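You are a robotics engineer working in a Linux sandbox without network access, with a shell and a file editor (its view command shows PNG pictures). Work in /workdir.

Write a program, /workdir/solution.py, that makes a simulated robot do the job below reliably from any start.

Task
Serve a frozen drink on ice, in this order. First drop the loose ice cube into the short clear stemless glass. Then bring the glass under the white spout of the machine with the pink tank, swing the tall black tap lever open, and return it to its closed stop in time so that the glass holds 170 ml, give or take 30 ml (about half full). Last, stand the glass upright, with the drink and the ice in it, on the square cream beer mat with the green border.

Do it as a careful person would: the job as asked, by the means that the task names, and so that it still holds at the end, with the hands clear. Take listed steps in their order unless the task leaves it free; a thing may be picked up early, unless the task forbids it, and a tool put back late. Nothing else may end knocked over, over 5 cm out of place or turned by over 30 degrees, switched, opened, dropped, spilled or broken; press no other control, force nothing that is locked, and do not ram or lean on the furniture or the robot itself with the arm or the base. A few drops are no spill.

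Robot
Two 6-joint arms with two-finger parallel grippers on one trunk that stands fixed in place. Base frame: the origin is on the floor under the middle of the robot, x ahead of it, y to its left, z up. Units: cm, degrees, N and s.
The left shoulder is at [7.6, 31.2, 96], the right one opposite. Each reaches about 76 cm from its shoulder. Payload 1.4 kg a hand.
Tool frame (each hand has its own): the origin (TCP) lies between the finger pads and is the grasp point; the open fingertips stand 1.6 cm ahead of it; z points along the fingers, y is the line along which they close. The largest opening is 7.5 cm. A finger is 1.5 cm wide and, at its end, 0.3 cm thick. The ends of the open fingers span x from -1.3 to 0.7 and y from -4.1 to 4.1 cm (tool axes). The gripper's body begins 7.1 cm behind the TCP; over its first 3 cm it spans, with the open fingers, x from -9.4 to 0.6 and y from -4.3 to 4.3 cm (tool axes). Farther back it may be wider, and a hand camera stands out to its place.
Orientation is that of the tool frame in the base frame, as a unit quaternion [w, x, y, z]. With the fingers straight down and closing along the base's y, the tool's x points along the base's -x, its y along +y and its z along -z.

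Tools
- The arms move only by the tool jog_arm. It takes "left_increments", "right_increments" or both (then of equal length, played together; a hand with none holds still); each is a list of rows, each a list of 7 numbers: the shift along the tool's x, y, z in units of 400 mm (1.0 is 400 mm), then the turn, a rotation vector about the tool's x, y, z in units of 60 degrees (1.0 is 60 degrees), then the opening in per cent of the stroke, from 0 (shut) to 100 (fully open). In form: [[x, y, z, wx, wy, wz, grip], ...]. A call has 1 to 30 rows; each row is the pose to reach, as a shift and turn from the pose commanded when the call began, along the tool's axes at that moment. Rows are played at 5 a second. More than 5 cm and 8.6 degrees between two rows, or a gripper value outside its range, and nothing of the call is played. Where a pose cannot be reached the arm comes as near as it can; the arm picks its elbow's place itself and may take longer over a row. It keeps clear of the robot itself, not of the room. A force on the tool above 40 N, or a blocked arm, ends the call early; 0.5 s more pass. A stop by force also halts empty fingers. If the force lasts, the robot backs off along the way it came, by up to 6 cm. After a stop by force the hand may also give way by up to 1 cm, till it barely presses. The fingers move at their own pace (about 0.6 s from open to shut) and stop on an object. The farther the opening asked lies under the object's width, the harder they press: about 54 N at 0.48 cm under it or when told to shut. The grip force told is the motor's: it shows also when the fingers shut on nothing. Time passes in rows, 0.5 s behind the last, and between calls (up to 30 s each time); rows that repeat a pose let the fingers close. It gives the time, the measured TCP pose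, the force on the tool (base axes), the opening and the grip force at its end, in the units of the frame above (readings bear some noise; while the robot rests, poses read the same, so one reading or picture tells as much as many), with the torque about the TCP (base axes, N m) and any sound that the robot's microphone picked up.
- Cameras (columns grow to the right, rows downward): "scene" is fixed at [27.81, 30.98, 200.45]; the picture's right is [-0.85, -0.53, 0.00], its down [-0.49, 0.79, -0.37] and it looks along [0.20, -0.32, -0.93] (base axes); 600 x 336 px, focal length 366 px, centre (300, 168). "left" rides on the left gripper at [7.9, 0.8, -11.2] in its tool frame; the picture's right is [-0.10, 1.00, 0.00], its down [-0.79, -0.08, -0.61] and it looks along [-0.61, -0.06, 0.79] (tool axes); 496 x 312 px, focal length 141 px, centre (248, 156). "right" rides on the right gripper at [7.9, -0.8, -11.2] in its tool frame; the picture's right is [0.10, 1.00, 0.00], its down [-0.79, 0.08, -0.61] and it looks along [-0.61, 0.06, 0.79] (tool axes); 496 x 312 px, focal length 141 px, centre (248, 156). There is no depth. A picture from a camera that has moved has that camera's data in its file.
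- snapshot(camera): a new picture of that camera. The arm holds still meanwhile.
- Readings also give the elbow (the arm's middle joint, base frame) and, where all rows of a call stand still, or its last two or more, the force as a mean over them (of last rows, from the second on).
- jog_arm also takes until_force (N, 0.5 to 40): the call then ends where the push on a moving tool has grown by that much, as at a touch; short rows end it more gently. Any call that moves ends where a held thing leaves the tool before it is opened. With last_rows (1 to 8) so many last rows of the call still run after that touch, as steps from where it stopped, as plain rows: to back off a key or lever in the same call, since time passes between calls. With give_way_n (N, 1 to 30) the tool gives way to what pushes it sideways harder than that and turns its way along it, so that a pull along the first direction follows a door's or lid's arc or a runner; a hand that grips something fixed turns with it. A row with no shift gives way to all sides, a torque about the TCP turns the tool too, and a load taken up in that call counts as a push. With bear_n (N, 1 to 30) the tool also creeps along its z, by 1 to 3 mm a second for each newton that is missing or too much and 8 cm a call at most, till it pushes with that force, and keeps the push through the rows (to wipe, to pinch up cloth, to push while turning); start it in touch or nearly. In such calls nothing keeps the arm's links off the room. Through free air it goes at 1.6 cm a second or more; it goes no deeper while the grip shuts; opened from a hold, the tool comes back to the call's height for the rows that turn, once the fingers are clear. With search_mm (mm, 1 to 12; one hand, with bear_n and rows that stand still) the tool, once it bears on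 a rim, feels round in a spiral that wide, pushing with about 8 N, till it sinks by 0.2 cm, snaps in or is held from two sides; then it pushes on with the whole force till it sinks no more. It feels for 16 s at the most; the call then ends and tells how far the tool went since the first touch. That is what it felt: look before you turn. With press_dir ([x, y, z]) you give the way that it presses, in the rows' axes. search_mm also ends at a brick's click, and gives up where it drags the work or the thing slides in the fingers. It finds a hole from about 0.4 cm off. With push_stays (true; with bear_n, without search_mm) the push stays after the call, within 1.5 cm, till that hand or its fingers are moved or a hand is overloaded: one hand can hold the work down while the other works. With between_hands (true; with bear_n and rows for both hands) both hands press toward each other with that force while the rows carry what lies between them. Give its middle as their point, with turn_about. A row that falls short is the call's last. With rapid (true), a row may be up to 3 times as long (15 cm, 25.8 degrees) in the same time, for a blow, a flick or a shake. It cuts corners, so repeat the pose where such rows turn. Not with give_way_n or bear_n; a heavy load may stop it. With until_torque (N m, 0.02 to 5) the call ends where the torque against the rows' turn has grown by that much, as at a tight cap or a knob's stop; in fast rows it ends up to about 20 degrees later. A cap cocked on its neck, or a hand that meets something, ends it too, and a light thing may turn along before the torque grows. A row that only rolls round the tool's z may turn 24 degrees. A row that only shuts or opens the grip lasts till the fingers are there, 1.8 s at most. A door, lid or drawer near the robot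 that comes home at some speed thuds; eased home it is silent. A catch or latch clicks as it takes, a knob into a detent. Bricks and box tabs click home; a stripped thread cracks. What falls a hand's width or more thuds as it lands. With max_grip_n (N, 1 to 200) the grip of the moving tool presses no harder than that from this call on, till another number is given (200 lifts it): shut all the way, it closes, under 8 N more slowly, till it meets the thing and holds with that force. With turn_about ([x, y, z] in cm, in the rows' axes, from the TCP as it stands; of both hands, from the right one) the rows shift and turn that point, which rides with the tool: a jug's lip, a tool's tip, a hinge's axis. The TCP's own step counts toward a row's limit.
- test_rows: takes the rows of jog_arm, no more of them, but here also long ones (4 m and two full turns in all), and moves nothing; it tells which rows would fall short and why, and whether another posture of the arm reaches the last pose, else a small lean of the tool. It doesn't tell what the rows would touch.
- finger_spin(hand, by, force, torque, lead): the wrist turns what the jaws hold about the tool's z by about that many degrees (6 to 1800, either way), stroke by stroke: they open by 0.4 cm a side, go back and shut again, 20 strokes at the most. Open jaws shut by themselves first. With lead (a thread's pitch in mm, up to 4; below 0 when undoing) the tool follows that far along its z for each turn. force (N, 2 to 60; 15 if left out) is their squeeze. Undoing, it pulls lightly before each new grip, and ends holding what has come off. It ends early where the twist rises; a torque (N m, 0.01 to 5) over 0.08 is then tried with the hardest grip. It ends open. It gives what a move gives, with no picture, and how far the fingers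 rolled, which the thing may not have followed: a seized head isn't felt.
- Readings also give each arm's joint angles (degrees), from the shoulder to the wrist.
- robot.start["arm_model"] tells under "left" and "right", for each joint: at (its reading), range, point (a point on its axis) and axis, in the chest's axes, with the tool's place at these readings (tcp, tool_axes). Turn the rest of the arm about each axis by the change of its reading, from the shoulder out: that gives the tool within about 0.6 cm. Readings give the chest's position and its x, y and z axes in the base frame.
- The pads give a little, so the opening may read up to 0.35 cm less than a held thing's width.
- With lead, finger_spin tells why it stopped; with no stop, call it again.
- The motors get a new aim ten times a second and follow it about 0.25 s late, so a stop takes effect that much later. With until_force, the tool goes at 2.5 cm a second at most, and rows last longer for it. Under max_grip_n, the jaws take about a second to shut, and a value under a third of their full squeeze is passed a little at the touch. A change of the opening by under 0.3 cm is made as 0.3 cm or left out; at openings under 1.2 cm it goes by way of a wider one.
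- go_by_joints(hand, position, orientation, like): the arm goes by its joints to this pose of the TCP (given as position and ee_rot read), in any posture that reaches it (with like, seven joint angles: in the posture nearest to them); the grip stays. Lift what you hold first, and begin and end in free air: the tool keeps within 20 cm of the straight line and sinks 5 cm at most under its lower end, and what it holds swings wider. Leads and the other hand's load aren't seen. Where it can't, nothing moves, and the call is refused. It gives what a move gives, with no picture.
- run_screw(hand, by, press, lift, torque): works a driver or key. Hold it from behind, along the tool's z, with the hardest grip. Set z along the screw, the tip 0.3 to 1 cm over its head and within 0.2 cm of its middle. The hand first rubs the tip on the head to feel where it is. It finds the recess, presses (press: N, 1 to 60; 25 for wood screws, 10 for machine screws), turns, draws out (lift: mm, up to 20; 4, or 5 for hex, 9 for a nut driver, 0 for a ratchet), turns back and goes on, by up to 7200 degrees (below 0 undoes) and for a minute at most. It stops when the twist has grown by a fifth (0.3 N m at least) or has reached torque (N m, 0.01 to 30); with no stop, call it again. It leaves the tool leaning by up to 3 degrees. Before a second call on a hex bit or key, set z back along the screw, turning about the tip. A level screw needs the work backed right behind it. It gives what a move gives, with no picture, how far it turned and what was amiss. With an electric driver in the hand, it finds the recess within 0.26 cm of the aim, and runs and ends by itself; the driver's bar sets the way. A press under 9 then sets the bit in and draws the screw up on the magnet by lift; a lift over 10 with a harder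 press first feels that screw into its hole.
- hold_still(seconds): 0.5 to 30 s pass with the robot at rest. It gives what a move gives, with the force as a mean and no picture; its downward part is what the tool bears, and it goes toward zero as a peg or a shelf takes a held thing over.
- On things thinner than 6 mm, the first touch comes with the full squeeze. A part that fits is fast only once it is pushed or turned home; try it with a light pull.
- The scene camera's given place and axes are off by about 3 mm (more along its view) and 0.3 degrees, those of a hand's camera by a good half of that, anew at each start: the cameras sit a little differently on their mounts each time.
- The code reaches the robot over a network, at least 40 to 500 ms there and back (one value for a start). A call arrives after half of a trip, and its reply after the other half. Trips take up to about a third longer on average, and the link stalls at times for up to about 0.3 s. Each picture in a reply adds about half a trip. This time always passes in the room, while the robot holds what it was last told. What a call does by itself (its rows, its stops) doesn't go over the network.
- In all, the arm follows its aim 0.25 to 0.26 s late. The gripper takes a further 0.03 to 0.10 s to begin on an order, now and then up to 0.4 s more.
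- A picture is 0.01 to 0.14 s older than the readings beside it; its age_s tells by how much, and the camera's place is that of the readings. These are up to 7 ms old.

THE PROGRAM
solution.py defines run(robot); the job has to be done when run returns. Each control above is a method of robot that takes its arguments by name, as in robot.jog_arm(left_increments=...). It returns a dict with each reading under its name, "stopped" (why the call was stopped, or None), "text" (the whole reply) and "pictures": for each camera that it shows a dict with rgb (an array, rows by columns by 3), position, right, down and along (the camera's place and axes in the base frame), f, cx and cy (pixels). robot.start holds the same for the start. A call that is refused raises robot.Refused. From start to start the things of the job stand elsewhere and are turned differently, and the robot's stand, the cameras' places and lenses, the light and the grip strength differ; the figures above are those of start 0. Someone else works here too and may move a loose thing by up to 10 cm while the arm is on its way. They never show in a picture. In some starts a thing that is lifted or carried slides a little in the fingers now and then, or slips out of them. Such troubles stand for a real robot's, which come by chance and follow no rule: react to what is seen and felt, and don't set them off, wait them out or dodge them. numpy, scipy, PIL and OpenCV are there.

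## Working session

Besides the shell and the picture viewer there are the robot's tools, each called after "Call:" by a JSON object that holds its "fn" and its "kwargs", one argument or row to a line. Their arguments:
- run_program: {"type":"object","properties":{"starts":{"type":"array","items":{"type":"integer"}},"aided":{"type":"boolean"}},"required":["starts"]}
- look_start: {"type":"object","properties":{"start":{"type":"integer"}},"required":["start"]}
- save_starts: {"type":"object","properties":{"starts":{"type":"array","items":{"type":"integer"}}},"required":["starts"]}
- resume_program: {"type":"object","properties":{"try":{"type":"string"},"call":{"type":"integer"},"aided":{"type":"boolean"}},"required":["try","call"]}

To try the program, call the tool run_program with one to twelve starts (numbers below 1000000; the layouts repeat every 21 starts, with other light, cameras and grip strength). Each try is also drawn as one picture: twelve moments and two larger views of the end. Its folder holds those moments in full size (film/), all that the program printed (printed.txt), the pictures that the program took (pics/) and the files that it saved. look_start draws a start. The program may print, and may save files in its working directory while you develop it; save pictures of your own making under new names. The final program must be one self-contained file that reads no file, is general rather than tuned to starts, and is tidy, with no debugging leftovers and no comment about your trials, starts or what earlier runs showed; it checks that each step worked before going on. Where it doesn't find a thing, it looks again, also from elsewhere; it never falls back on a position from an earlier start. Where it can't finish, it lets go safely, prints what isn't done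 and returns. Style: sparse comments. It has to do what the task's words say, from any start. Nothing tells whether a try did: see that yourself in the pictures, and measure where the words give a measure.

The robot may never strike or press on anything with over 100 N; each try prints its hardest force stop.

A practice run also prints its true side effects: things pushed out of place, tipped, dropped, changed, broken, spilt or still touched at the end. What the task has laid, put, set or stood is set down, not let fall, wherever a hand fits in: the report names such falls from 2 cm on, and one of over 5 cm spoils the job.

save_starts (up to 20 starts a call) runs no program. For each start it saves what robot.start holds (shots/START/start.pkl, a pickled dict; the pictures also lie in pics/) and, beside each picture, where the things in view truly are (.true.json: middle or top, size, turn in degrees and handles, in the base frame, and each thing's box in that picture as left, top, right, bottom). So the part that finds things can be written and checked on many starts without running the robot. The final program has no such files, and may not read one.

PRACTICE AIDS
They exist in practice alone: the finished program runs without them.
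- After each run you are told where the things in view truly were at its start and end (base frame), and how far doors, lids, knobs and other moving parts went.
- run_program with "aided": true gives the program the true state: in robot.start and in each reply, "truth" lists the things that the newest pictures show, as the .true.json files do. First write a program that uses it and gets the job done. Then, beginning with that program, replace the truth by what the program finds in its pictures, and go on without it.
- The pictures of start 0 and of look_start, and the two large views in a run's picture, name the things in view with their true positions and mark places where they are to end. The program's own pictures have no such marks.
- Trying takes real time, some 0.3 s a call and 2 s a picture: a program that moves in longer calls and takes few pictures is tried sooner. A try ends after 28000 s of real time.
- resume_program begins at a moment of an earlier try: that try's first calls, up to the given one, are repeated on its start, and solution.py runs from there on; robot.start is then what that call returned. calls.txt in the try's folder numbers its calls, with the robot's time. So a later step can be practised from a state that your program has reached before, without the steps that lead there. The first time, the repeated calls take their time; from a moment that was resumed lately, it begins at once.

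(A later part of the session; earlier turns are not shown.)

View /workdir/runs/051_start153/film.png

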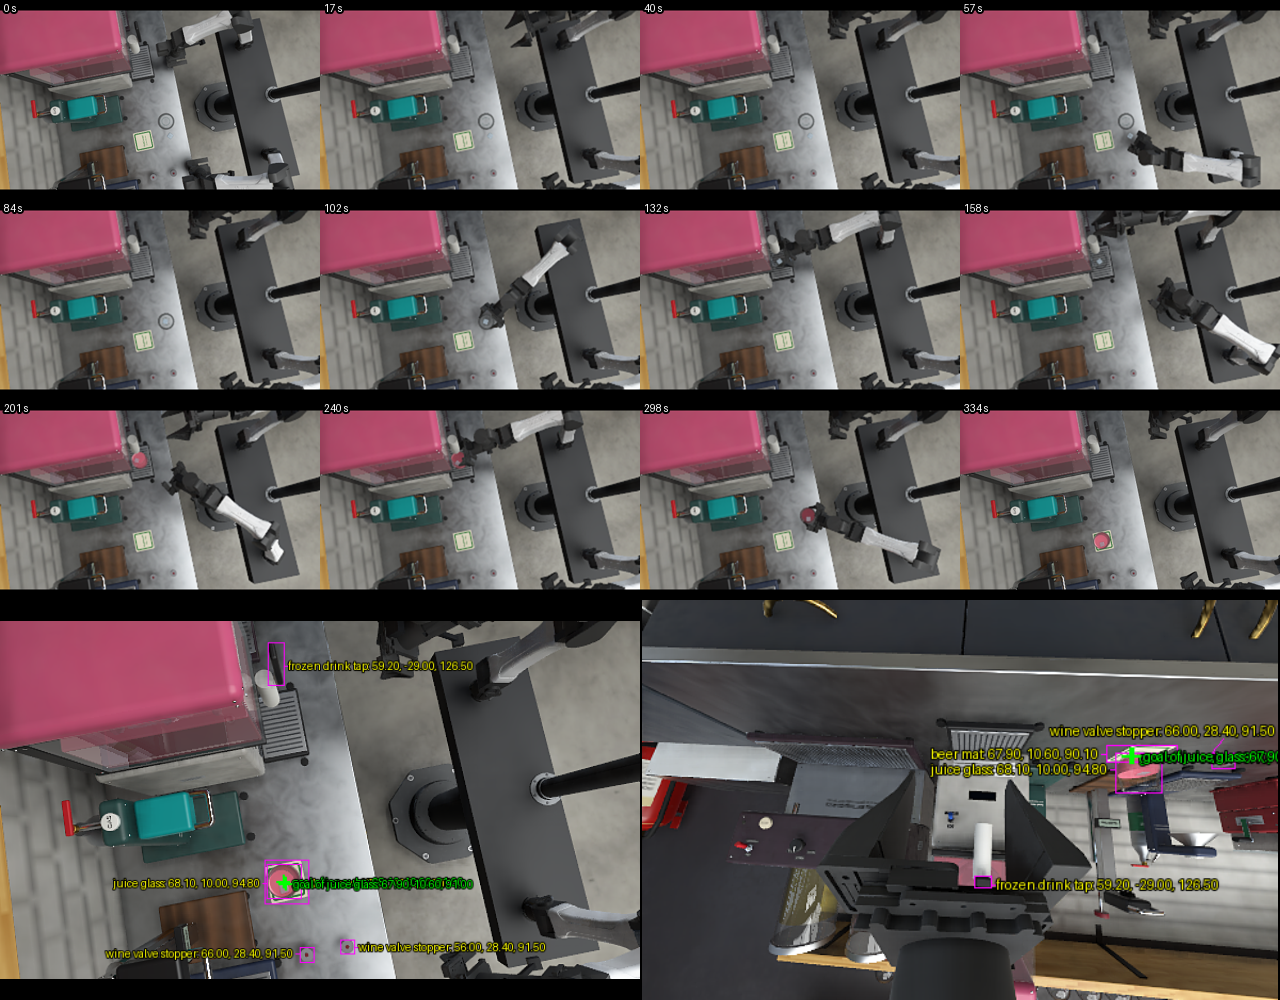

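Call:
{"fn": "run_program", "kwargs": {
  "starts": [154,155,156,157,158,159,160,161,162,163,164,165]
}}

```text
start 154: the program ran to its end; ended at 586 s after 344 calls; force stops 0; side effects: juice glass tipped; spilled 167 ml or g; something was spilt; picture: runs/052_start154/film.png
truly, at the start (base frame, cm): ice cube middle [50.5, 21.2, 91.2], turned 78.0 degrees; juice glass middle [54.3, 1.6, 94.6], turned 22.0 degrees; beer mat middle [67.4, 18.1, 90.1], turned 177.0 degrees; wine valve stopper middle [57.4, 38.0, 91.5], turned 90.0 degrees; finished riesling bottle middle [55.0, 50.0, 105.1], turned -90.0 degrees; frozen drink machine chill switch middle [66.3, -31.5, 109.4], turned to -20.0 degrees (shut -20.0, open 20.0); frozen drink machine stir switch middle [66.3, -16.5, 109.4], turned to -20.0 degrees (shut -20.0, open 20.0); lid middle [55.0, 50.0, 119.5], turned -90.0 degrees; tongs middle [55.5, 70.3, 91.5], turned 100.0 degrees; wine dispenser red wine button middle [67.3, -50.5, 113.8], slid to -0.0 (shut 0.0, open 0.3); cup cabinet top drawer middle [63.5, -60.0, 69.2], slid to 0.0 (shut 0.0, open 38.0); frozen drink tap middle [59.2, -24.0, 126.5], turned to -0.0 degrees (shut 0.0, open 35.0); mixer cabinet left door middle [48.9, 33.7, 47.0], turned to 0.0 degrees (shut 0.0, open 100.0)
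truly, at the end (base frame, cm): juice glass middle [61.1, -3.4, 93.7], turned -14.0 degrees; wine valve stopper middle [47.4, 38.0, 91.5], turned 90.0 degrees; lid middle [55.0, 50.0, 119.5], turned -90.0 degrees; finished riesling bottle middle [55.0, 50.0, 105.1], turned -90.0 degrees; wine valve stopper middle [57.4, 38.0, 91.5], turned 90.0 degrees; frozen drink tap middle [59.2, -24.0, 126.5], turned to -0.0 degrees (shut 0.0, open 35.0); frozen drink machine chill switch middle [66.3, -31.5, 109.4], turned to -20.0 degrees (shut -20.0, open 20.0); frozen drink machine stir switch middle [66.3, -16.5, 109.4], turned to -20.0 degrees (shut -20.0, open 20.0); wine dispenser red wine button middle [67.3, -50.5, 113.8], slid to -0.0 (shut 0.0, open 0.3); glass froster frost button middle [73.4, 46.0, 115.2], slid to -0.0 (shut 0.0, open 0.3); tongs middle [55.5, 70.3, 91.5], turned 100.0 degrees
truly, parts that move: frozen drink machine chill switch turns from -20 (shut) to 20 (open) degrees: -20 at the start, -20 to -20 on the way, -20 at the end; frozen drink machine stir switch turns from -20 (shut) to 20 (open) degrees: -20 at the start, -20 to -20 on the way, -20 at the end; wine dispenser red wine button slides from 0 (shut) to 3 (open) mm: -0 at the start, -0 to -0 on the way, -0 at the end; cup cabinet top drawer slides from 0 (shut) to 380 (open) mm: 0 at the start, 0 to 0 on the way, 0 at the end; frozen drink tap turns from 0 (shut) to 35 (open) degrees: -0 at the start, -0 to 33.5 on the way, -0 at the end; mixer cabinet left door turns from 0 (shut) to 100 (open) degrees: 0 at the start, 0 to 0 on the way, 0 at the end; glass froster frost button slides from 0 (shut) to 3 (open) mm: -0 at the start, -0 to -0 on the way, -0 at the end; soda carbonator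 head slides from 0 (shut) to 40 (open) mm: 1.2 at the start, 1.2 to 1.2 on the way, 1.2 at the end
Setback: the right arm stopped in row 8 (right hand): the held thing left the tool; the commanded pose is now the measured one
Setback: the mat is not to be seen
Setback: the mat is not to be seen
Setback: the mat is not to be seen
Setback: the mat is not to be seen
Setback: the mat is not to be seen
Setback: the mat is not to be seen
Setback: the mat is not to be seen
Not done: stand the glass on the mat

start 155: the program ran to its end; ended at 345 s after 207 calls; force stops 0; side effects: none; picture: runs/052_start155/film.png
truly, at the start (base frame, cm): ice cube middle [49.0, 20.9, 91.2], turned 5.0 degrees; juice glass middle [58.0, -1.2, 94.6], turned 45.0 degrees; beer mat middle [59.1, 22.7, 90.1], turned 14.0 degrees; wine valve stopper middle [52.6, 38.0, 91.5], turned 90.0 degrees; finished riesling bottle middle [55.0, 50.0, 105.1], turned -90.0 degrees; tongs middle [55.5, 70.3, 91.5], turned 100.0 degrees; mixer cabinet left door middle [48.9, 33.7, 47.0], turned to 0.0 degrees (shut 0.0, open 100.0); cup cabinet top drawer middle [63.5, -60.0, 69.2], slid to 0.0 (shut 0.0, open 38.0); frozen drink tap middle [59.2, -24.0, 126.5], turned to -0.0 degrees (shut 0.0, open 35.0)
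truly, at the end (base frame, cm): juice glass middle [59.4, 22.5, 94.8], turned 73.0 degrees; beer mat middle [59.2, 22.7, 90.1], turned 14.0 degrees; wine valve stopper middle [52.6, 38.0, 91.5], turned 90.0 degrees; lid middle [55.0, 50.0, 119.5], turned -90.0 degrees; finished riesling bottle middle [55.0, 50.0, 105.1], turned -90.0 degrees; frozen drink tap middle [59.2, -24.0, 126.5], turned to -0.0 degrees (shut 0.0, open 35.0); frozen drink machine chill switch middle [66.3, -31.5, 109.4], turned to -20.0 degrees (shut -20.0, open 20.0); wine valve stopper middle [62.6, 38.0, 91.5], turned 90.0 degrees; frozen drink machine stir switch middle [66.3, -16.5, 109.4], turned to -20.0 degrees (shut -20.0, open 20.0); wine dispenser red wine button middle [67.3, -50.5, 113.8], slid to -0.0 (shut 0.0, open 0.3); glass froster frost button middle [78.6, 46.0, 115.2], slid to -0.0 (shut 0.0, open 0.3)
truly, parts that move: mixer cabinet left door turns from 0 (shut) to 100 (open) degrees: 0 at the start, 0 to 0 on the way, 0 at the end; cup cabinet top drawer slides from 0 (shut) to 380 (open) mm: 0 at the start, 0 to 0 on the way, 0 at the end; frozen drink tap turns from 0 (shut) to 35 (open) degrees: -0 at the start, -0 to 31.1 on the way, -0 at the end; frozen drink machine chill switch turns from -20 (shut) to 20 (open) degrees: -20 at the start, -20 to -20 on the way, -20 at the end; frozen drink machine stir switch turns from -20 (shut) to 20 (open) degrees: -20 at the start, -20 to -20 on the way, -20 at the end; wine dispenser red wine button slides from 0 (shut) to 3 (open) mm: -0 at the start, -0 to -0 on the way, -0 at the end; soda carbonator head slides from 0 (shut) to 40 (open) mm: 1.2 at the start, 1.2 to 1.2 on the way, 1.2 at the end; glass froster frost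 button slides from 0 (shut) to 3 (open) mm: -0 at the start, -0 to -0 on the way, -0 at the end
Served about 169 ml on ice.

start 156: the program ran to its end; ended at 368 s after 178 calls; force stops 0; side effects: none; picture: runs/052_start156/film.png
truly, at the start (base frame, cm): ice cube middle [57.7, 38.3, 91.2], turned -94.0 degrees; juice glass middle [56.2, 0.1, 94.6], turned -133.0 degrees; beer mat middle [57.7, 13.9, 90.1], turned -36.0 degrees; wine valve stopper middle [56.0, 46.7, 91.5], turned 90.0 degrees; finished riesling bottle middle [55.0, 55.0, 105.1], turned -90.0 degrees; tongs middle [55.5, 75.3, 91.5], turned 100.0 degrees; frozen drink machine chill switch middle [66.3, -26.5, 109.4], turned to -20.0 degrees (shut -20.0, open 20.0); frozen drink machine stir switch middle [66.3, -11.5, 109.4], turned to -20.0 degrees (shut -20.0, open 20.0); lid middle [55.0, 55.0, 119.5], turned -90.0 degrees; cup cabinet top drawer middle [63.5, -55.0, 69.2], slid to 0.0 (shut 0.0, open 38.0); frozen drink tap middle [59.2, -19.0, 126.5], turned to -0.0 degrees (shut 0.0, open 35.0)
truly, at the end (base frame, cm): juice glass middle [58.2, 14.5, 94.8], turned -123.0 degrees; beer mat middle [57.9, 14.0, 90.1], turned -36.0 degrees; lid middle [55.0, 55.0, 119.5], turned -90.0 degrees; finished riesling bottle middle [55.0, 55.0, 105.1], turned -90.0 degrees; frozen drink machine chill switch middle [66.3, -26.5, 109.4], turned to -20.0 degrees (shut -20.0, open 20.0); wine valve stopper middle [56.0, 46.7, 91.5], turned 90.0 degrees; frozen drink tap middle [59.2, -19.0, 126.5], turned to -0.0 degrees (shut 0.0, open 35.0); wine dispenser red wine button middle [67.3, -45.5, 113.8], slid to -0.0 (shut 0.0, open 0.3); frozen drink machine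 stir switch middle [66.3, -11.5, 109.4], turned to -20.0 degrees (shut -20.0, open 20.0); wine valve stopper middle [66.0, 46.7, 91.5], turned 90.0 degrees; wine dispenser size dial middle [66.2, -62.0, 118.5], turned to 60.0 degrees (shut 0.0, open 120.0)
truly, parts that move: frozen drink machine chill switch turns from -20 (shut) to 20 (open) degrees: -20 at the start, -20 to -20 on the way, -20 at the end; frozen drink machine stir switch turns from -20 (shut) to 20 (open) degrees: -20 at the start, -20 to -20 on the way, -20 at the end; cup cabinet top drawer slides from 0 (shut) to 380 (open) mm: 0 at the start, 0 to 0 on the way, 0 at the end; frozen drink tap turns from 0 (shut) to 35 (open) degrees: -0 at the start, -0 to 32 on the way, -0 at the end; wine dispenser red wine button slides from 0 (shut) to 3 (open) mm: -0 at the start, -0 to -0 on the way, -0 at the end; wine dispenser size dial turns from 0 (shut) to 120 (open) degrees: 60 at the start, 60 to 60 on the way, 60 at the end; soda carbonator head slides from 0 (shut) to 40 (open) mm: 1.2 at the start, 1.2 to 1.2 on the way, 1.2 at the end; ice crusher crank turns from 0 (shut) to 360 (open) degrees: -0 at the start, -0 to -0 on the way, -0 at the end
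Served about 174 ml on ice.

start 157: the program ran to its end; ended at 355 s after 198 calls; force stops 0; side effects: none; picture: runs/052_start157/film.png
truly, at the start (base frame, cm): ice cube middle [50.0, 19.0, 91.2], turned 53.0 degrees; juice glass middle [52.8, 7.8, 94.6], turned -113.0 degrees; beer mat middle [69.0, 25.8, 90.1], turned -60.0 degrees; wine valve stopper middle [49.6, 43.0, 91.5], turned 90.0 degrees; wine valve stopper middle [59.6, 43.0, 91.5], turned 90.0 degrees; finished riesling bottle middle [55.0, 55.0, 105.1], turned -90.0 degrees; frozen drink machine stir switch middle [66.3, -11.5, 109.4], turned to -20.0 degrees (shut -20.0, open 20.0); cup cabinet top drawer middle [63.5, -55.0, 69.2], slid to 0.0 (shut 0.0, open 38.0); wine dispenser red wine button middle [67.3, -45.5, 113.8], slid to -0.0 (shut 0.0, open 0.3); lid middle [55.0, 55.0, 119.5], turned -90.0 degrees; mixer cabinet left door middle [48.9, 38.7, 47.0], turned to 0.0 degrees (shut 0.0, open 100.0); frozen drink tap middle [59.2, -19.0, 126.5], turned to -0.0 degrees (shut 0.0, open 35.0)
truly, at the end (base frame, cm): juice glass middle [69.4, 25.5, 94.8], turned -91.0 degrees; beer mat middle [69.0, 25.8, 90.1], turned -60.0 degrees; wine valve stopper middle [49.6, 43.0, 91.5], turned 90.0 degrees; lid middle [55.0, 55.0, 119.5], turned -90.0 degrees; finished riesling bottle middle [55.0, 55.0, 105.1], turned -90.0 degrees; frozen drink machine chill switch middle [66.3, -26.5, 109.4], turned to -20.0 degrees (shut -20.0, open 20.0); frozen drink tap middle [59.2, -19.0, 126.5], turned to -0.0 degrees (shut 0.0, open 35.0); wine valve stopper middle [59.6, 43.0, 91.5], turned 90.0 degrees; wine dispenser red wine button middle [67.3, -45.5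, 113.8], slid to -0.0 (shut 0.0, open 0.3); frozen drink machine stir switch middle [66.3, -11.5, 109.4], turned to -20.0 degrees (shut -20.0, open 20.0); glass froster frost button middle [75.6, 51.0, 115.2], slid to -0.0 (shut 0.0, open 0.3)
truly, parts that move: frozen drink machine stir switch turns from -20 (shut) to 20 (open) degrees: -20 at the start, -20 to -20 on the way, -20 at the end; cup cabinet top drawer slides from 0 (shut) to 380 (open) mm: 0 at the start, 0 to 0 on the way, 0 at the end; wine dispenser red wine button slides from 0 (shut) to 3 (open) mm: -0 at the start, -0 to -0 on the way, -0 at the end; mixer cabinet left door turns from 0 (shut) to 100 (open) degrees: 0 at the start, 0 to 0 on the way, 0 at the end; frozen drink tap turns from 0 (shut) to 35 (open) degrees: -0 at the start, -0 to 30.3 on the way, -0 at the end; glass froster frost button slides from 0 (shut) to 3 (open) mm: -0 at the start, -0 to -0 on the way, -0 at the end; frozen drink machine chill switch turns from -20 (shut) to 20 (open) degrees: -20 at the start, -20 to -20 on the way, -20 at the end; wine dispenser size dial turns from 0 (shut) to 120 (open) degrees: 60 at the start, 60 to 60 on the way, 60 at the end
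Served about 171 ml on ice.

start 158: the program ran to its end; ended at 328 s after 186 calls; force stops 0; side effects: none; picture: runs/052_start158/film.png
truly, at the start (base frame, cm): ice cube middle [52.1, 19.2, 91.2], turned 132.0 degrees; juice glass middle [53.7, -5.8, 94.6], turned -101.0 degrees; beer mat middle [60.8, 13.9, 90.1], turned 79.0 degrees; wine valve stopper middle [50.9, 38.0, 91.5], turned 90.0 degrees; wine valve stopper middle [60.9, 38.0, 91.5], turned 90.0 degrees; finished riesling bottle middle [55.0, 50.0, 105.1], turned -90.0 degrees; frozen drink machine chill switch middle [66.3, -31.5, 109.4], turned to -20.0 degrees (shut -20.0, open 20.0); frozen drink machine stir switch middle [66.3, -16.5, 109.4], turned to -20.0 degrees (shut -20.0, open 20.0); mixer cabinet left door middle [48.9, 33.7, 47.0], turned to 0.0 degrees (shut 0.0, open 100.0); wine dispenser red wine button middle [67.3, -50.5, 113.8], slid to -0.0 (shut 0.0, open 0.3); tongs middle [55.5, 70.3, 91.5], turned 100.0 degrees; cup cabinet top drawer middle [63.5, -60.0, 69.2], slid to 0.0 (shut 0.0, open 38.0); frozen drink tap middle [59.2, -24.0, 126.5], turned to -0.0 degrees (shut 0.0, open 35.0)
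truly, at the end (base frame, cm): juice glass middle [61.5, 13.2, 94.8], turned -81.0 degrees; beer mat middle [61.0, 13.9, 90.1], turned 79.0 degrees; wine valve stopper middle [50.9, 38.0, 91.5], turned 90.0 degrees; finished riesling bottle middle [55.0, 50.0, 105.1], turned -90.0 degrees; frozen drink tap middle [59.2, -24.0, 126.5], turned to -0.0 degrees (shut 0.0, open 35.0); frozen drink machine chill switch middle [66.3, -31.5, 109.4], turned to -20.0 degrees (shut -20.0, open 20.0); wine valve stopper middle [60.9, 38.0, 91.5], turned 90.0 degrees; frozen drink machine stir switch middle [66.3, -16.5, 109.4], turned to -20.0 degrees (shut -20.0, open 20.0); wine dispenser red wine button middle [67.3, -50.5, 113.8], slid to -0.0 (shut 0.0, open 0.3); glass froster frost button middle [76.9, 46.0, 115.2], slid to -0.0 (shut 0.0, open 0.3)
truly, parts that move: frozen drink machine chill switch turns from -20 (shut) to 20 (open) degrees: -20 at the start, -20 to -20 on the way, -20 at the end; frozen drink machine stir switch turns from -20 (shut) to 20 (open) degrees: -20 at the start, -20 to -20 on the way, -20 at the end; mixer cabinet left door turns from 0 (shut) to 100 (open) degrees: 0 at the start, 0 to 0 on the way, 0 at the end; wine dispenser red wine button slides from 0 (shut) to 3 (open) mm: -0 at the start, -0 to -0 on the way, -0 at the end; cup cabinet top drawer slides from 0 (shut) to 380 (open) mm: 0 at the start, 0 to 0 on the way, 0 at the end; frozen drink tap turns from 0 (shut) to 35 (open) degrees: -0 at the start, -0 to 32.6 on the way, -0 at the end; glass froster frost button slides from 0 (shut) to 3 (open) mm: -0 at the start, -0 to -0 on the way, -0 at the end; soda carbonator head slides from 0 (shut) to 40 (open) mm: 1.2 at the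 start, 1.2 to 1.2 on the way, 1.2 at the end
Served about 170 ml on ice.

start 159: the program ran to its end; ended at 390 s after 222 calls; force stops 0; side effects: none; picture: runs/052_start159/film.png
truly, at the start (base frame, cm): ice cube middle [49.6, 24.8, 91.2], turned 88.0 degrees; juice glass middle [57.0, 0.9, 94.6], turned -176.0 degrees; beer mat middle [58.6, 15.6, 90.1], turned 82.0 degrees; wine valve stopper middle [58.2, 38.0, 91.5], turned 90.0 degrees; finished riesling bottle middle [55.0, 50.0, 105.1], turned -90.0 degrees; frozen drink machine chill switch middle [66.3, -31.5, 109.4], turned to -20.0 degrees (shut -20.0, open 20.0); lid middle [55.0, 50.0, 119.5], turned -90.0 degrees; tongs middle [55.5, 70.3, 91.5], turned 100.0 degrees; mixer cabinet left door middle [48.9, 33.7, 47.0], turned to 0.0 degrees (shut 0.0, open 100.0); cup cabinet top drawer middle [63.5, -60.0, 69.2], slid to 0.0 (shut 0.0, open 38.0); frozen drink tap middle [59.2, -24.0, 126.5], turned to -0.0 degrees (shut 0.0, open 35.0)
truly, at the end (base frame, cm): juice glass middle [58.9, 15.2, 94.8], turned -156.0 degrees; beer mat middle [58.7, 15.6, 90.1], turned 82.0 degrees; wine valve stopper middle [48.2, 38.0, 91.5], turned 90.0 degrees; finished riesling bottle middle [55.0, 50.0, 105.1], turned -90.0 degrees; lid middle [55.0, 50.0, 119.5], turned -90.0 degrees; wine valve stopper middle [58.2, 38.0, 91.5], turned 90.0 degrees; frozen drink tap middle [59.2, -24.0, 126.5], turned to -0.0 degrees (shut 0.0, open 35.0); frozen drink machine chill switch middle [66.3, -31.5, 109.4], turned to -20.0 degrees (shut -20.0, open 20.0); frozen drink machine stir switch middle [66.3, -16.5, 109.4], turned to -20.0 degrees (shut -20.0, open 20.0); wine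 dispenser red wine button middle [67.3, -50.5, 113.8], slid to -0.0 (shut 0.0, open 0.3); glass froster frost button middle [74.2, 46.0, 115.2], slid to -0.0 (shut 0.0, open 0.3)
truly, parts that move: frozen drink machine chill switch turns from -20 (shut) to 20 (open) degrees: -20 at the start, -20 to -20 on the way, -20 at the end; mixer cabinet left door turns from 0 (shut) to 100 (open) degrees: 0 at the start, 0 to 0 on the way, 0 at the end; cup cabinet top drawer slides from 0 (shut) to 380 (open) mm: 0 at the start, 0 to 0 on the way, 0 at the end; frozen drink tap turns from 0 (shut) to 35 (open) degrees: -0 at the start, -0 to 34.7 on the way, -0 at the end; glass froster frost button slides from 0 (shut) to 3 (open) mm: -0 at the start, -0 to -0 on the way, -0 at the end; frozen drink machine stir switch turns from -20 (shut) to 20 (open) degrees: -20 at the start, -20 to -20 on the way, -20 at the end; wine dispenser red wine button slides from 0 (shut) to 3 (open) mm: -0 at the start, -0 to -0 on the way, -0 at the end; soda carbonator head slides from 0 (shut) to 40 (open) mm: 1.2 at the start, 1.2 to 1.2 on the way, 1.2 at the end
Setback: the right arm stopped in row 9 (right hand): the held thing left the tool; the commanded pose is now the measured one
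Served about 171 ml on ice.

start 160: the program ran to its end; ended at 692 s after 345 calls; force stops 0; side effects: none; picture: runs/052_start160/film.png
truly, at the start (base frame, cm): ice cube middle [52.5, 9.6, 91.2], turned -13.0 degrees; juice glass middle [54.3, -7.3, 94.6], turned -160.0 degrees; beer mat middle [63.9, 11.8, 90.1], turned 12.0 degrees; wine valve stopper middle [53.5, 38.0, 91.5], turned 90.0 degrees; wine valve stopper middle [63.5, 38.0, 91.5], turned 90.0 degrees; finished riesling bottle middle [60.0, 50.0, 105.1], turned -90.0 degrees; frozen drink machine chill switch middle [71.3, -31.5, 109.4], turned to -20.0 degrees (shut -20.0, open 20.0); frozen drink machine stir switch middle [71.3, -16.5, 109.4], turned to -20.0 degrees (shut -20.0, open 20.0); lid middle [60.0, 50.0, 119.5], turned -90.0 degrees; mixer cabinet left door middle [53.9, 33.7, 47.0], turned to 0.0 degrees (shut 0.0, open 100.0); tongs middle [60.5, 70.3, 91.5], turned 100.0 degrees
truly, at the end (base frame, cm): juice glass middle [64.5, 11.6, 94.8], turned 175.0 degrees; beer mat middle [64.2, 11.7, 90.1], turned 12.0 degrees; wine valve stopper middle [53.5, 38.0, 91.5], turned 90.0 degrees; finished riesling bottle middle [60.0, 50.0, 105.1], turned -90.0 degrees; lid middle [60.0, 50.0, 119.5], turned -90.0 degrees; frozen drink tap middle [64.2, -24.0, 126.5], turned to -0.0 degrees (shut 0.0, open 35.0); wine valve stopper middle [63.5, 38.0, 91.5], turned 90.0 degrees; frozen drink machine chill switch middle [71.3, -31.5, 109.4], turned to -20.0 degrees (shut -20.0, open 20.0); frozen drink machine stir switch middle [71.3, -16.5, 109.4], turned to -20.0 degrees (shut -20.0, open 20.0); wine dispenser red wine button middle [72.3, -50.5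, 113.8], slid to -0.0 (shut 0.0, open 0.3); glass froster frost button middle [79.5, 46.0, 115.2], slid to -0.0 (shut 0.0, open 0.3)
truly, parts that move: frozen drink machine chill switch turns from -20 (shut) to 20 (open) degrees: -20 at the start, -20 to -20 on the way, -20 at the end; frozen drink machine stir switch turns from -20 (shut) to 20 (open) degrees: -20 at the start, -20 to -20 on the way, -20 at the end; mixer cabinet left door turns from 0 (shut) to 100 (open) degrees: 0 at the start, 0 to 0 on the way, 0 at the end; frozen drink tap turns from 0 (shut) to 35 (open) degrees: -0 at the start, -0 to 33.8 on the way, -0 at the end; wine dispenser red wine button slides from 0 (shut) to 3 (open) mm: -0 at the start, -0 to -0 on the way, -0 at the end; soda carbonator head slides from 0 (shut) to 40 (open) mm: 1.2 at the start, 1.2 to 1.2 on the way, 1.2 at the end; glass froster frost button slides from 0 (shut) to 3 (open) mm: -0 at the start, -0 to -0 on the way, -0 at the end; wine dispenser size dial turns from 0 (shut) to 120 (open) degrees: 60 at the start, 60 to 60 on the way, 60 at the end
Setback: the right arm stopped in row 8 (right hand): the held thing left the tool; the commanded pose is now the measured one
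Setback: the right arm stopped in row 7 (right hand): the held thing left the tool; the commanded pose is now the measured one
Setback: the right arm stopped in row 10 (right hand): the held thing left the tool; the commanded pose is now the measured one
Setback: the right arm stopped in row 6 (right hand): the held thing left the tool; the commanded pose is now the measured one
Setback: the right arm stopped in row 1 (right hand): the held thing left the tool; the commanded pose is now the measured one
Setback: the right arm stopped in row 9 (right hand): the held thing left the tool; the commanded pose is now the measured one
Served about 172 ml on ice.

start 161: the program ran to its end; ended at 370 s after 168 calls; force stops 0; side effects: none; picture: runs/052_start161/film.png
truly, at the start (base frame, cm): ice cube middle [51.4, 24.2, 91.2], turned 56.0 degrees; juice glass middle [55.8, -8.1, 94.6], turned 169.0 degrees; beer mat middle [54.1, 8.6, 90.1], turned 58.0 degrees; finished riesling bottle middle [55.0, 45.0, 105.1], turned -90.0 degrees; frozen drink machine stir switch middle [66.3, -21.5, 109.4], turned to -20.0 degrees (shut -20.0, open 20.0); lid middle [55.0, 45.0, 119.5], turned -90.0 degrees; tongs middle [55.5, 65.3, 91.5], turned 100.0 degrees; frozen drink tap middle [59.2, -29.0, 126.5], turned to -0.0 degrees (shut 0.0, open 35.0); mixer cabinet left door middle [48.9, 28.7, 47.0], turned to 0.0 degrees (shut 0.0, open 100.0)
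truly, at the end (base frame, cm): juice glass middle [54.6, 8.6, 94.8], turned -176.0 degrees; beer mat middle [54.2, 8.6, 90.1], turned 58.0 degrees; lid middle [55.0, 45.0, 119.5], turned -90.0 degrees; finished riesling bottle middle [55.0, 45.0, 105.1], turned -90.0 degrees; frozen drink tap middle [59.2, -29.0, 126.5], turned to -0.0 degrees (shut 0.0, open 35.0); wine valve stopper middle [59.5, 33.0, 91.5], turned 90.0 degrees; frozen drink machine stir switch middle [66.3, -21.5, 109.4], turned to -20.0 degrees (shut -20.0, open 20.0); glass froster frost button middle [75.5, 41.0, 115.2], slid to -0.0 (shut 0.0, open 0.3)
truly, parts that move: frozen drink machine stir switch turns from -20 (shut) to 20 (open) degrees: -20 at the start, -20 to -20 on the way, -20 at the end; frozen drink tap turns from 0 (shut) to 35 (open) degrees: -0 at the start, -0 to 35 on the way, -0 at the end; mixer cabinet left door turns from 0 (shut) to 100 (open) degrees: 0 at the start, 0 to 0 on the way, 0 at the end; glass froster frost button slides from 0 (shut) to 3 (open) mm: -0 at the start, -0 to -0 on the way, -0 at the end; frozen drink machine chill switch turns from -20 (shut) to 20 (open) degrees: -20 at the start, -20 to -20 on the way, -20 at the end; soda carbonator head slides from 0 (shut) to 40 (open) mm: 1.2 at the start, 1.2 to 1.2 on the way, 1.2 at the end; wine dispenser red wine button slides from 0 (shut) to 3 (open) mm: -0 at the start, -0 to -0 on the way, -0 at the end; wine dispenser size dial turns from 0 (shut) to 120 (open) degrees: 60 at the start, 60 to 60 on the way, 60 at the end
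Served about 185 ml on ice.

start 162: the program ran to its end; ended at 346 s after 208 calls; force stops 0; side effects: none; picture: runs/052_start162/film.png
truly, at the start (base frame, cm): ice cube middle [58.2, 25.0, 91.2], turned -3.0 degrees; juice glass middle [60.0, -9.7, 94.6], turned 125.0 degrees; beer mat middle [63.5, 8.8, 90.1], turned 113.0 degrees; wine valve stopper middle [65.3, 33.0, 91.5], turned 90.0 degrees; finished riesling bottle middle [60.0, 45.0, 105.1], turned -90.0 degrees; frozen drink machine stir switch middle [71.3, -21.5, 109.4], turned to -20.0 degrees (shut -20.0, open 20.0); lid middle [60.0, 45.0, 119.5], turned -90.0 degrees; tongs middle [60.5, 65.3, 91.5], turned 100.0 degrees; mixer cabinet left door middle [53.9, 28.7, 47.0], turned to 0.0 degrees (shut 0.0, open 100.0)
truly, at the end (base frame, cm): juice glass middle [64.1, 8.2, 94.8], turned 143.0 degrees; beer mat middle [63.7, 8.7, 90.1], turned 113.0 degrees; lid middle [60.0, 45.0, 119.5], turned -90.0 degrees; finished riesling bottle middle [60.0, 45.0, 105.1], turned -90.0 degrees; frozen drink tap middle [64.2, -29.0, 126.5], turned to -0.0 degrees (shut 0.0, open 35.0); wine valve stopper middle [65.3, 33.0, 91.5], turned 90.0 degrees; frozen drink machine stir switch middle [71.3, -21.5, 109.4], turned to -20.0 degrees (shut -20.0, open 20.0)
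truly, parts that move: frozen drink machine stir switch turns from -20 (shut) to 20 (open) degrees: -20 at the start, -20 to -20 on the way, -20 at the end; mixer cabinet left door turns from 0 (shut) to 100 (open) degrees: 0 at the start, 0 to 0 on the way, 0 at the end; frozen drink machine chill switch turns from -20 (shut) to 20 (open) degrees: -20 at the start, -20 to -20 on the way, -20 at the end; frozen drink tap turns from 0 (shut) to 35 (open) degrees: -0 at the start, -0 to 34.3 on the way, -0 at the end; wine dispenser red wine button slides from 0 (shut) to 3 (open) mm: -0 at the start, -0 to -0 on the way, -0 at the end; soda carbonator head slides from 0 (shut) to 40 (open) mm: 1.2 at the start, 1.2 to 1.2 on the way, 1.2 at the end; glass froster frost button slides from 0 (shut) to 3 (open) mm: -0 at the start, -0 to -0 on the way, -0 at the end; wine dispenser size dial turns from 0 (shut) to 120 (open) degrees: 60 at the start, 60 to 60 on the way, 60 at the end
Served about 163 ml on ice.

start 163: the program ran to its end; ended at 452 s after 210 calls; force stops 0; side effects: none; picture: runs/052_start163/film.png
truly, at the start (base frame, cm): ice cube middle [57.0, 25.1, 91.2], turned -114.0 degrees; juice glass middle [49.3, -16.4, 94.6], turned -18.0 degrees; beer mat middle [59.4, 11.0, 90.1], turned 31.0 degrees; wine valve stopper middle [50.7, 33.0, 91.5], turned 90.0 degrees; wine valve stopper middle [60.7, 33.0, 91.5], turned 90.0 degrees; finished riesling bottle middle [55.0, 45.0, 105.1], turned -90.0 degrees; frozen drink machine chill switch middle [66.3, -36.5, 109.4], turned to -20.0 degrees (shut -20.0, open 20.0); frozen drink machine stir switch middle [66.3, -21.5, 109.4], turned to -20.0 degrees (shut -20.0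, open 20.0); tongs middle [55.5, 65.3, 91.5], turned 100.0 degrees; mixer cabinet left door middle [48.9, 28.7, 47.0], turned to 0.0 degrees (shut 0.0, open 100.0); frozen drink tap middle [59.2, -29.0, 126.5], turned to -0.0 degrees (shut 0.0, open 35.0)
truly, at the end (base frame, cm): juice glass middle [60.6, 11.7, 94.8], turned 3.0 degrees; beer mat middle [59.7, 11.2, 90.1], turned 31.0 degrees; finished riesling bottle middle [55.0, 45.0, 105.1], turned -90.0 degrees; wine valve stopper middle [50.7, 33.0, 91.5], turned 90.0 degrees; frozen drink tap middle [59.2, -29.0, 126.5], turned to -0.0 degrees (shut 0.0, open 35.0); frozen drink machine chill switch middle [66.3, -36.5, 109.4], turned to -20.0 degrees (shut -20.0, open 20.0); wine valve stopper middle [60.7, 33.0, 91.5], turned 90.0 degrees; frozen drink machine stir switch middle [66.3, -21.5, 109.4], turned to -20.0 degrees (shut -20.0, open 20.0); wine dispenser red wine button middle [67.3, -55.5, 113.8], slid to -0.0 (shut 0.0, open 0.3); glass froster frost button middle [76.7, 41.0, 115.2], slid to -0.0 (shut 0.0, open 0.3); tongs middle [55.5, 65.3, 91.5], turned 100.0 degrees
truly, parts that move: frozen drink machine chill switch turns from -20 (shut) to 20 (open) degrees: -20 at the start, -20 to -20 on the way, -20 at the end; frozen drink machine stir switch turns from -20 (shut) to 20 (open) degrees: -20 at the start, -20 to -20 on the way, -20 at the end; mixer cabinet left door turns from 0 (shut) to 100 (open) degrees: 0 at the start, 0 to 0 on the way, 0 at the end; frozen drink tap turns from 0 (shut) to 35 (open) degrees: -0 at the start, -0 to 35 on the way, -0 at the end; wine dispenser red wine button slides from 0 (shut) to 3 (open) mm: -0 at the start, -0 to -0 on the way, -0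 at the end; glass froster frost button slides from 0 (shut) to 3 (open) mm: -0 at the start, -0 to -0 on the way, -0 at the end; soda carbonator head slides from 0 (shut) to 40 (open) mm: 1.2 at the start, 1.2 to 1.2 on the way, 1.2 at the end; ice crusher crank turns from 0 (shut) to 360 (open) degrees: -0 at the start, -0 to -0 on the way, -0 at the end
Setback: the glass is not where it was
Setback: the glass is not where it was
Setback: the glass is not where it was
Setback: the glass is not where it was
Setback: the glass is not where it was
Setback: the glass is not where it was
Served about 170 ml on ice.

start 164: the program ran to its end; ended at 309 s after 173 calls; force stops 0; side effects: none; picture: runs/052_start164/film.png
truly, at the start (base frame, cm): ice cube middle [57.8, 19.4, 91.2], turned -9.0 degrees; juice glass middle [57.7, -10.6, 94.6], turned -96.0 degrees; beer mat middle [51.9, 3.3, 90.1], turned -133.0 degrees; wine valve stopper middle [51.1, 33.0, 91.5], turned 90.0 degrees; finished riesling bottle middle [55.0, 45.0, 105.1], turned -90.0 degrees; frozen drink machine stir switch middle [66.3, -21.5, 109.4], turned to -20.0 degrees (shut -20.0, open 20.0); lid middle [55.0, 45.0, 119.5], turned -90.0 degrees; tongs middle [55.5, 65.3, 91.5], turned 100.0 degrees; mixer cabinet left door middle [48.9, 28.7, 47.0], turned to 0.0 degrees (shut 0.0, open 100.0); frozen drink tap middle [59.2, -29.0, 126.5], turned to -0.0 degrees (shut 0.0, open 35.0)
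truly, at the end (base frame, cm): juice glass middle [52.3, 3.6, 94.8], turned -80.0 degrees; beer mat middle [52.1, 3.4, 90.1], turned -133.0 degrees; lid middle [55.0, 45.0, 119.5], turned -90.0 degrees; finished riesling bottle middle [55.0, 45.0, 105.1], turned -90.0 degrees; wine valve stopper middle [51.1, 33.0, 91.5], turned 90.0 degrees; frozen drink tap middle [59.2, -29.0, 126.5], turned to -0.0 degrees (shut 0.0, open 35.0); wine valve stopper middle [61.1, 33.0, 91.5], turned 90.0 degrees; frozen drink machine stir switch middle [66.3, -21.5, 109.4], turned to -20.0 degrees (shut -20.0, open 20.0); glass froster frost button middle [77.1, 41.0, 115.2], slid to -0.0 (shut 0.0, open 0.3)
truly, parts that move: frozen drink machine stir switch turns from -20 (shut) to 20 (open) degrees: -20 at the start, -20 to -20 on the way, -20 at the end; mixer cabinet left door turns from 0 (shut) to 100 (open) degrees: 0 at the start, 0 to 0 on the way, 0 at the end; frozen drink tap turns from 0 (shut) to 35 (open) degrees: -0 at the start, -0 to 34.5 on the way, -0 at the end; glass froster frost button slides from 0 (shut) to 3 (open) mm: -0 at the start, -0 to -0 on the way, -0 at the end; frozen drink machine chill switch turns from -20 (shut) to 20 (open) degrees: -20 at the start, -20 to -20 on the way, -20 at the end; wine dispenser red wine button slides from 0 (shut) to 3 (open) mm: -0 at the start, -0 to -0 on the way, -0 at the end; soda carbonator head slides from 0 (shut) to 40 (open) mm: 1.2 at the start, 1.2 to 1.2 on the way, 1.2 at the end
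Served about 175 ml on ice.

start 165: the program ran to its end; ended at 429 s after 270 calls; force stops 0; side effects: none; picture: runs/052_start165/film.png
truly, at the start (base frame, cm): ice cube middle [56.9, 16.9, 91.2], turned 43.0 degrees; juice glass middle [68.7, -5.8, 94.6], turned 137.0 degrees; beer mat middle [65.2, 8.4, 90.1], turned -95.0 degrees; finished riesling bottle middle [60.0, 45.0, 105.1], turned -90.0 degrees; wine valve stopper middle [76.3, 33.0, 91.5], turned 90.0 degrees; frozen drink machine stir switch middle [71.3, -21.5, 109.4], turned to -20.0 degrees (shut -20.0, open 20.0); lid middle [60.0, 45.0, 119.5], turned -90.0 degrees; tongs middle [60.5, 65.3, 91.5], turned 100.0 degrees; mixer cabinet left door middle [53.9, 28.7, 47.0], turned to 0.0 degrees (shut 0.0, open 100.0)
truly, at the end (base frame, cm): juice glass middle [65.2, 7.8, 94.8], turned 152.0 degrees; beer mat middle [65.4, 8.3, 90.1], turned -95.0 degrees; finished riesling bottle middle [60.0, 45.0, 105.1], turned -90.0 degrees; lid middle [60.0, 45.0, 119.5], turned -90.0 degrees; frozen drink tap middle [64.2, -29.0, 126.5], turned to -0.0 degrees (shut 0.0, open 35.0); wine valve stopper middle [66.3, 33.0, 91.5], turned 90.0 degrees; frozen drink machine stir switch middle [71.3, -21.5, 109.4], turned to -20.0 degrees (shut -20.0, open 20.0); wine dispenser red wine button middle [72.3, -55.5, 113.8], slid to -0.0 (shut 0.0, open 0.3); wine valve stopper middle [76.3, 33.0, 91.5], turned 90.0 degrees
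truly, parts that move: frozen drink machine stir switch turns from -20 (shut) to 20 (open) degrees: -20 at the start, -20 to -20 on the way, -20 at the end; mixer cabinet left door turns from 0 (shut) to 100 (open) degrees: 0 at the start, 0 to 0 on the way, 0 at the end; frozen drink machine chill switch turns from -20 (shut) to 20 (open) degrees: -20 at the start, -20 to -20 on the way, -20 at the end; frozen drink tap turns from 0 (shut) to 35 (open) degrees: -0 at the start, -0 to 32.4 on the way, -0 at the end; wine dispenser red wine button slides from 0 (shut) to 3 (open) mm: -0 at the start, -0 to -0 on the way, -0 at the end; soda carbonator head slides from 0 (shut) to 40 (open) mm: 1.2 at the start, 1.2 to 1.2 on the way, 1.2 at the end; wine vacuum pump head slides from 0 (shut) to 40 (open) mm: 0.2 at the start, 0.2 to 0.2 on the way, 0.2 at the end; wine dispenser size dial turns from 0 (shut) to 120 (open) degrees: 60 at the start, 60 to 60 on the way, 60 at the end
Setback: the glass slips
Served about 165 ml on ice.
```

```bash
cd /workdir; grep -n "go_by" runs/052_start154/calls.txt runs/052_start160/calls.txt runs/052_start159/calls.txt | cut -c1-70; n=$(grep -m1 go_by runs/052_start154/calls.txt | cut -d' ' -f1); sed -n "$((n-20)),$((n+1))p" runs/052_start154/calls.txt | tr '\n' ';'; echo; ls runs/052_start163/pics | grep png | tr '\n' ' '; cat dev/off.py | head -40; cat dev/pics.py
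```

```text
runs/052_start154/calls.txt:153:153 271.5 s go_by_joints
runs/052_start160/calls.txt:70:70 145.2 s go_by_joints
runs/052_start160/calls.txt:92:92 191.2 s go_by_joints
runs/052_start160/calls.txt:113:113 233.8 s go_by_joints
runs/052_start160/calls.txt:218:218 438.8 s go_by_joints
runs/052_start160/calls.txt:243:243 487.0 s go_by_joints
runs/052_start160/calls.txt:274:274 547.5 s go_by_joints
runs/052_start159/calls.txt:82:82 142.5 s go_by_joints
133 234.0 s jog_arm;134 235.2 s jog_arm;135 236.4 s hold_still;136 236.6 s snapshot;137 239.1 s jog_arm;138 240.3 s hold_still;139 240.5 s snapshot;140 243.0 s jog_arm;141 244.2 s jog_arm;142 245.8 s jog_arm;143 246.9 s jog_arm;144 248.9 s jog_arm;145 252.0 s jog_arm;146 254.6 s jog_arm;147 257.6 s jog_arm;148 260.6 s jog_arm;149 263.0 s jog_arm;150 264.8 s jog_arm;151 267.3 s jog_arm;152 270.5 s jog_arm;153 271.5 s go_by_joints;154 274.5 s jog_arm;
000_left.png 000_right.png 000_scene.png 006_left.png 012_right.png 016_right.png 020_right.png 025_left.png 030_right.png 035_left.png 039_left.png 044_right.png 049_left.png 053_left.png 057_left.png 062_left.png 072_left.png 080_left.png 085_right.png 090_left.png 095_right.png 100_left.png 105_right.png 110_left.png 115_right.png 120_left.png 125_right.png 128_right.png 133_left.png 138_right.png 141_right.png 159_right.png 164_right.png 172_left.png 173_left.png 177_left.png 179_left.png 181_left.png 184_left.png 187_left.png 189_left.png 191_left.png 196_left.png 198_left.png 200_left.png 205_left.png 210_right.png 213_right.png 216_right.png 246_right.png import json,glob,sys
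from v import *
def load_pic(run,n,side):
    f=f'/workdir/runs/{run}/pics/{n:03d}_{side}'
    d=json.load(open(f+'.json')); d['rgb']=cv2.imread(f+'.png')[...,::-1]; return d
class R: start={'left_ee_rot':[0,0,1,0],'right_ee_rot':[0,0,1,0],'left_position':[30,30,90],'right_position':[30,-30,90]}
def fixed(run,side,upto,pics):
    arm=S.Arm(R,side)
    for f in sorted(glob.glob(f'/workdir/runs/{run}/pics/*_{side}.png')):
        n=int(f.split('/')[-1][:3])
        if 0<n<=upto:
            v=S.View(load_pic(run,n,side)); ax=v.axes.T.copy(); nn,l=v.line_planes(); arm.square_up(nn@ax,l,ax)
    for n in pics:
        v=S.View(load_pic(run,n,side)); ax=v.axes.T; e=ax@arm.twist@ax.T
        tcp=v.eye+13.6*(0.8*v.axes[2]+0.0*v.axes[1]); v.eye=tcp+e@(v.eye-tcp); v.axes=v.axes@e.T
        yield n,v
if __name__=='__main__':
  for run,upto,pics,g in (('023_start106',196,[201,203,205,207,209,212,214,216,218,220,222,224,227,231,233,236,240,259,260,263,265],[61.6,-34,93.]),('023_start109',119,[125,127,129,131,133,137],[61.6,-19,93.])):
    glass=np.array(g); lev=0
    for n,v in fixed(run,'left',upto,pics):
        level=max(lev,3); gl=glass
        for reach in (1.2,0.3):
            sc,gl=S.fit_drink(v,gl,level,reach); level=S.drink_level(v,gl)
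        if sc>=0.5: glass,lev=gl,level
        print(n,'%.2f'%sc,gl,'%.2f %.0f'%(level,S.volume(level)))
import sys,glob,cv2,numpy as np,json
run,side,a,b,out=sys.argv[1],sys.argv[2],int(sys.argv[3]),int(sys.argv[4]),sys.argv[5]
box=[int(x) for x in sys.argv[6].split(',')] if len(sys.argv)>6 else [0,496,0,312]
k=float(sys.argv[7]) if len(sys.argv)>7 else 1
ims=[]
for f in sorted(glob.glob(f'/workdir/runs/{run}/pics/*.png')):
    n,s=f.split('/')[-1][:-4].split('_')
    if a<=int(n)<=b and s[0] in side:
        im=cv2.imread(f)[box[2]:box[3],box[0]:box[1]]; im=cv2.resize(im,None,fx=k,fy=k,interpolation=cv2.INTER_CUBIC)
        cv2.putText(im,n+s[0],(2,14),0,0.5,(0,255,255),1); ims.append(im)
c=max(1,1500//ims[0].shape[1])
while len(ims)%c: ims.append(ims[0]*0)
cv2.imwrite(out,np.vstack([np.hstack(ims[i:i+c]) for i in range(0,len(ims),c)]))
```

```bash
cd /workdir && python3 dev/pics.py 052_start163 lr 62 141 out/a.png
```

```text
(no output)
```

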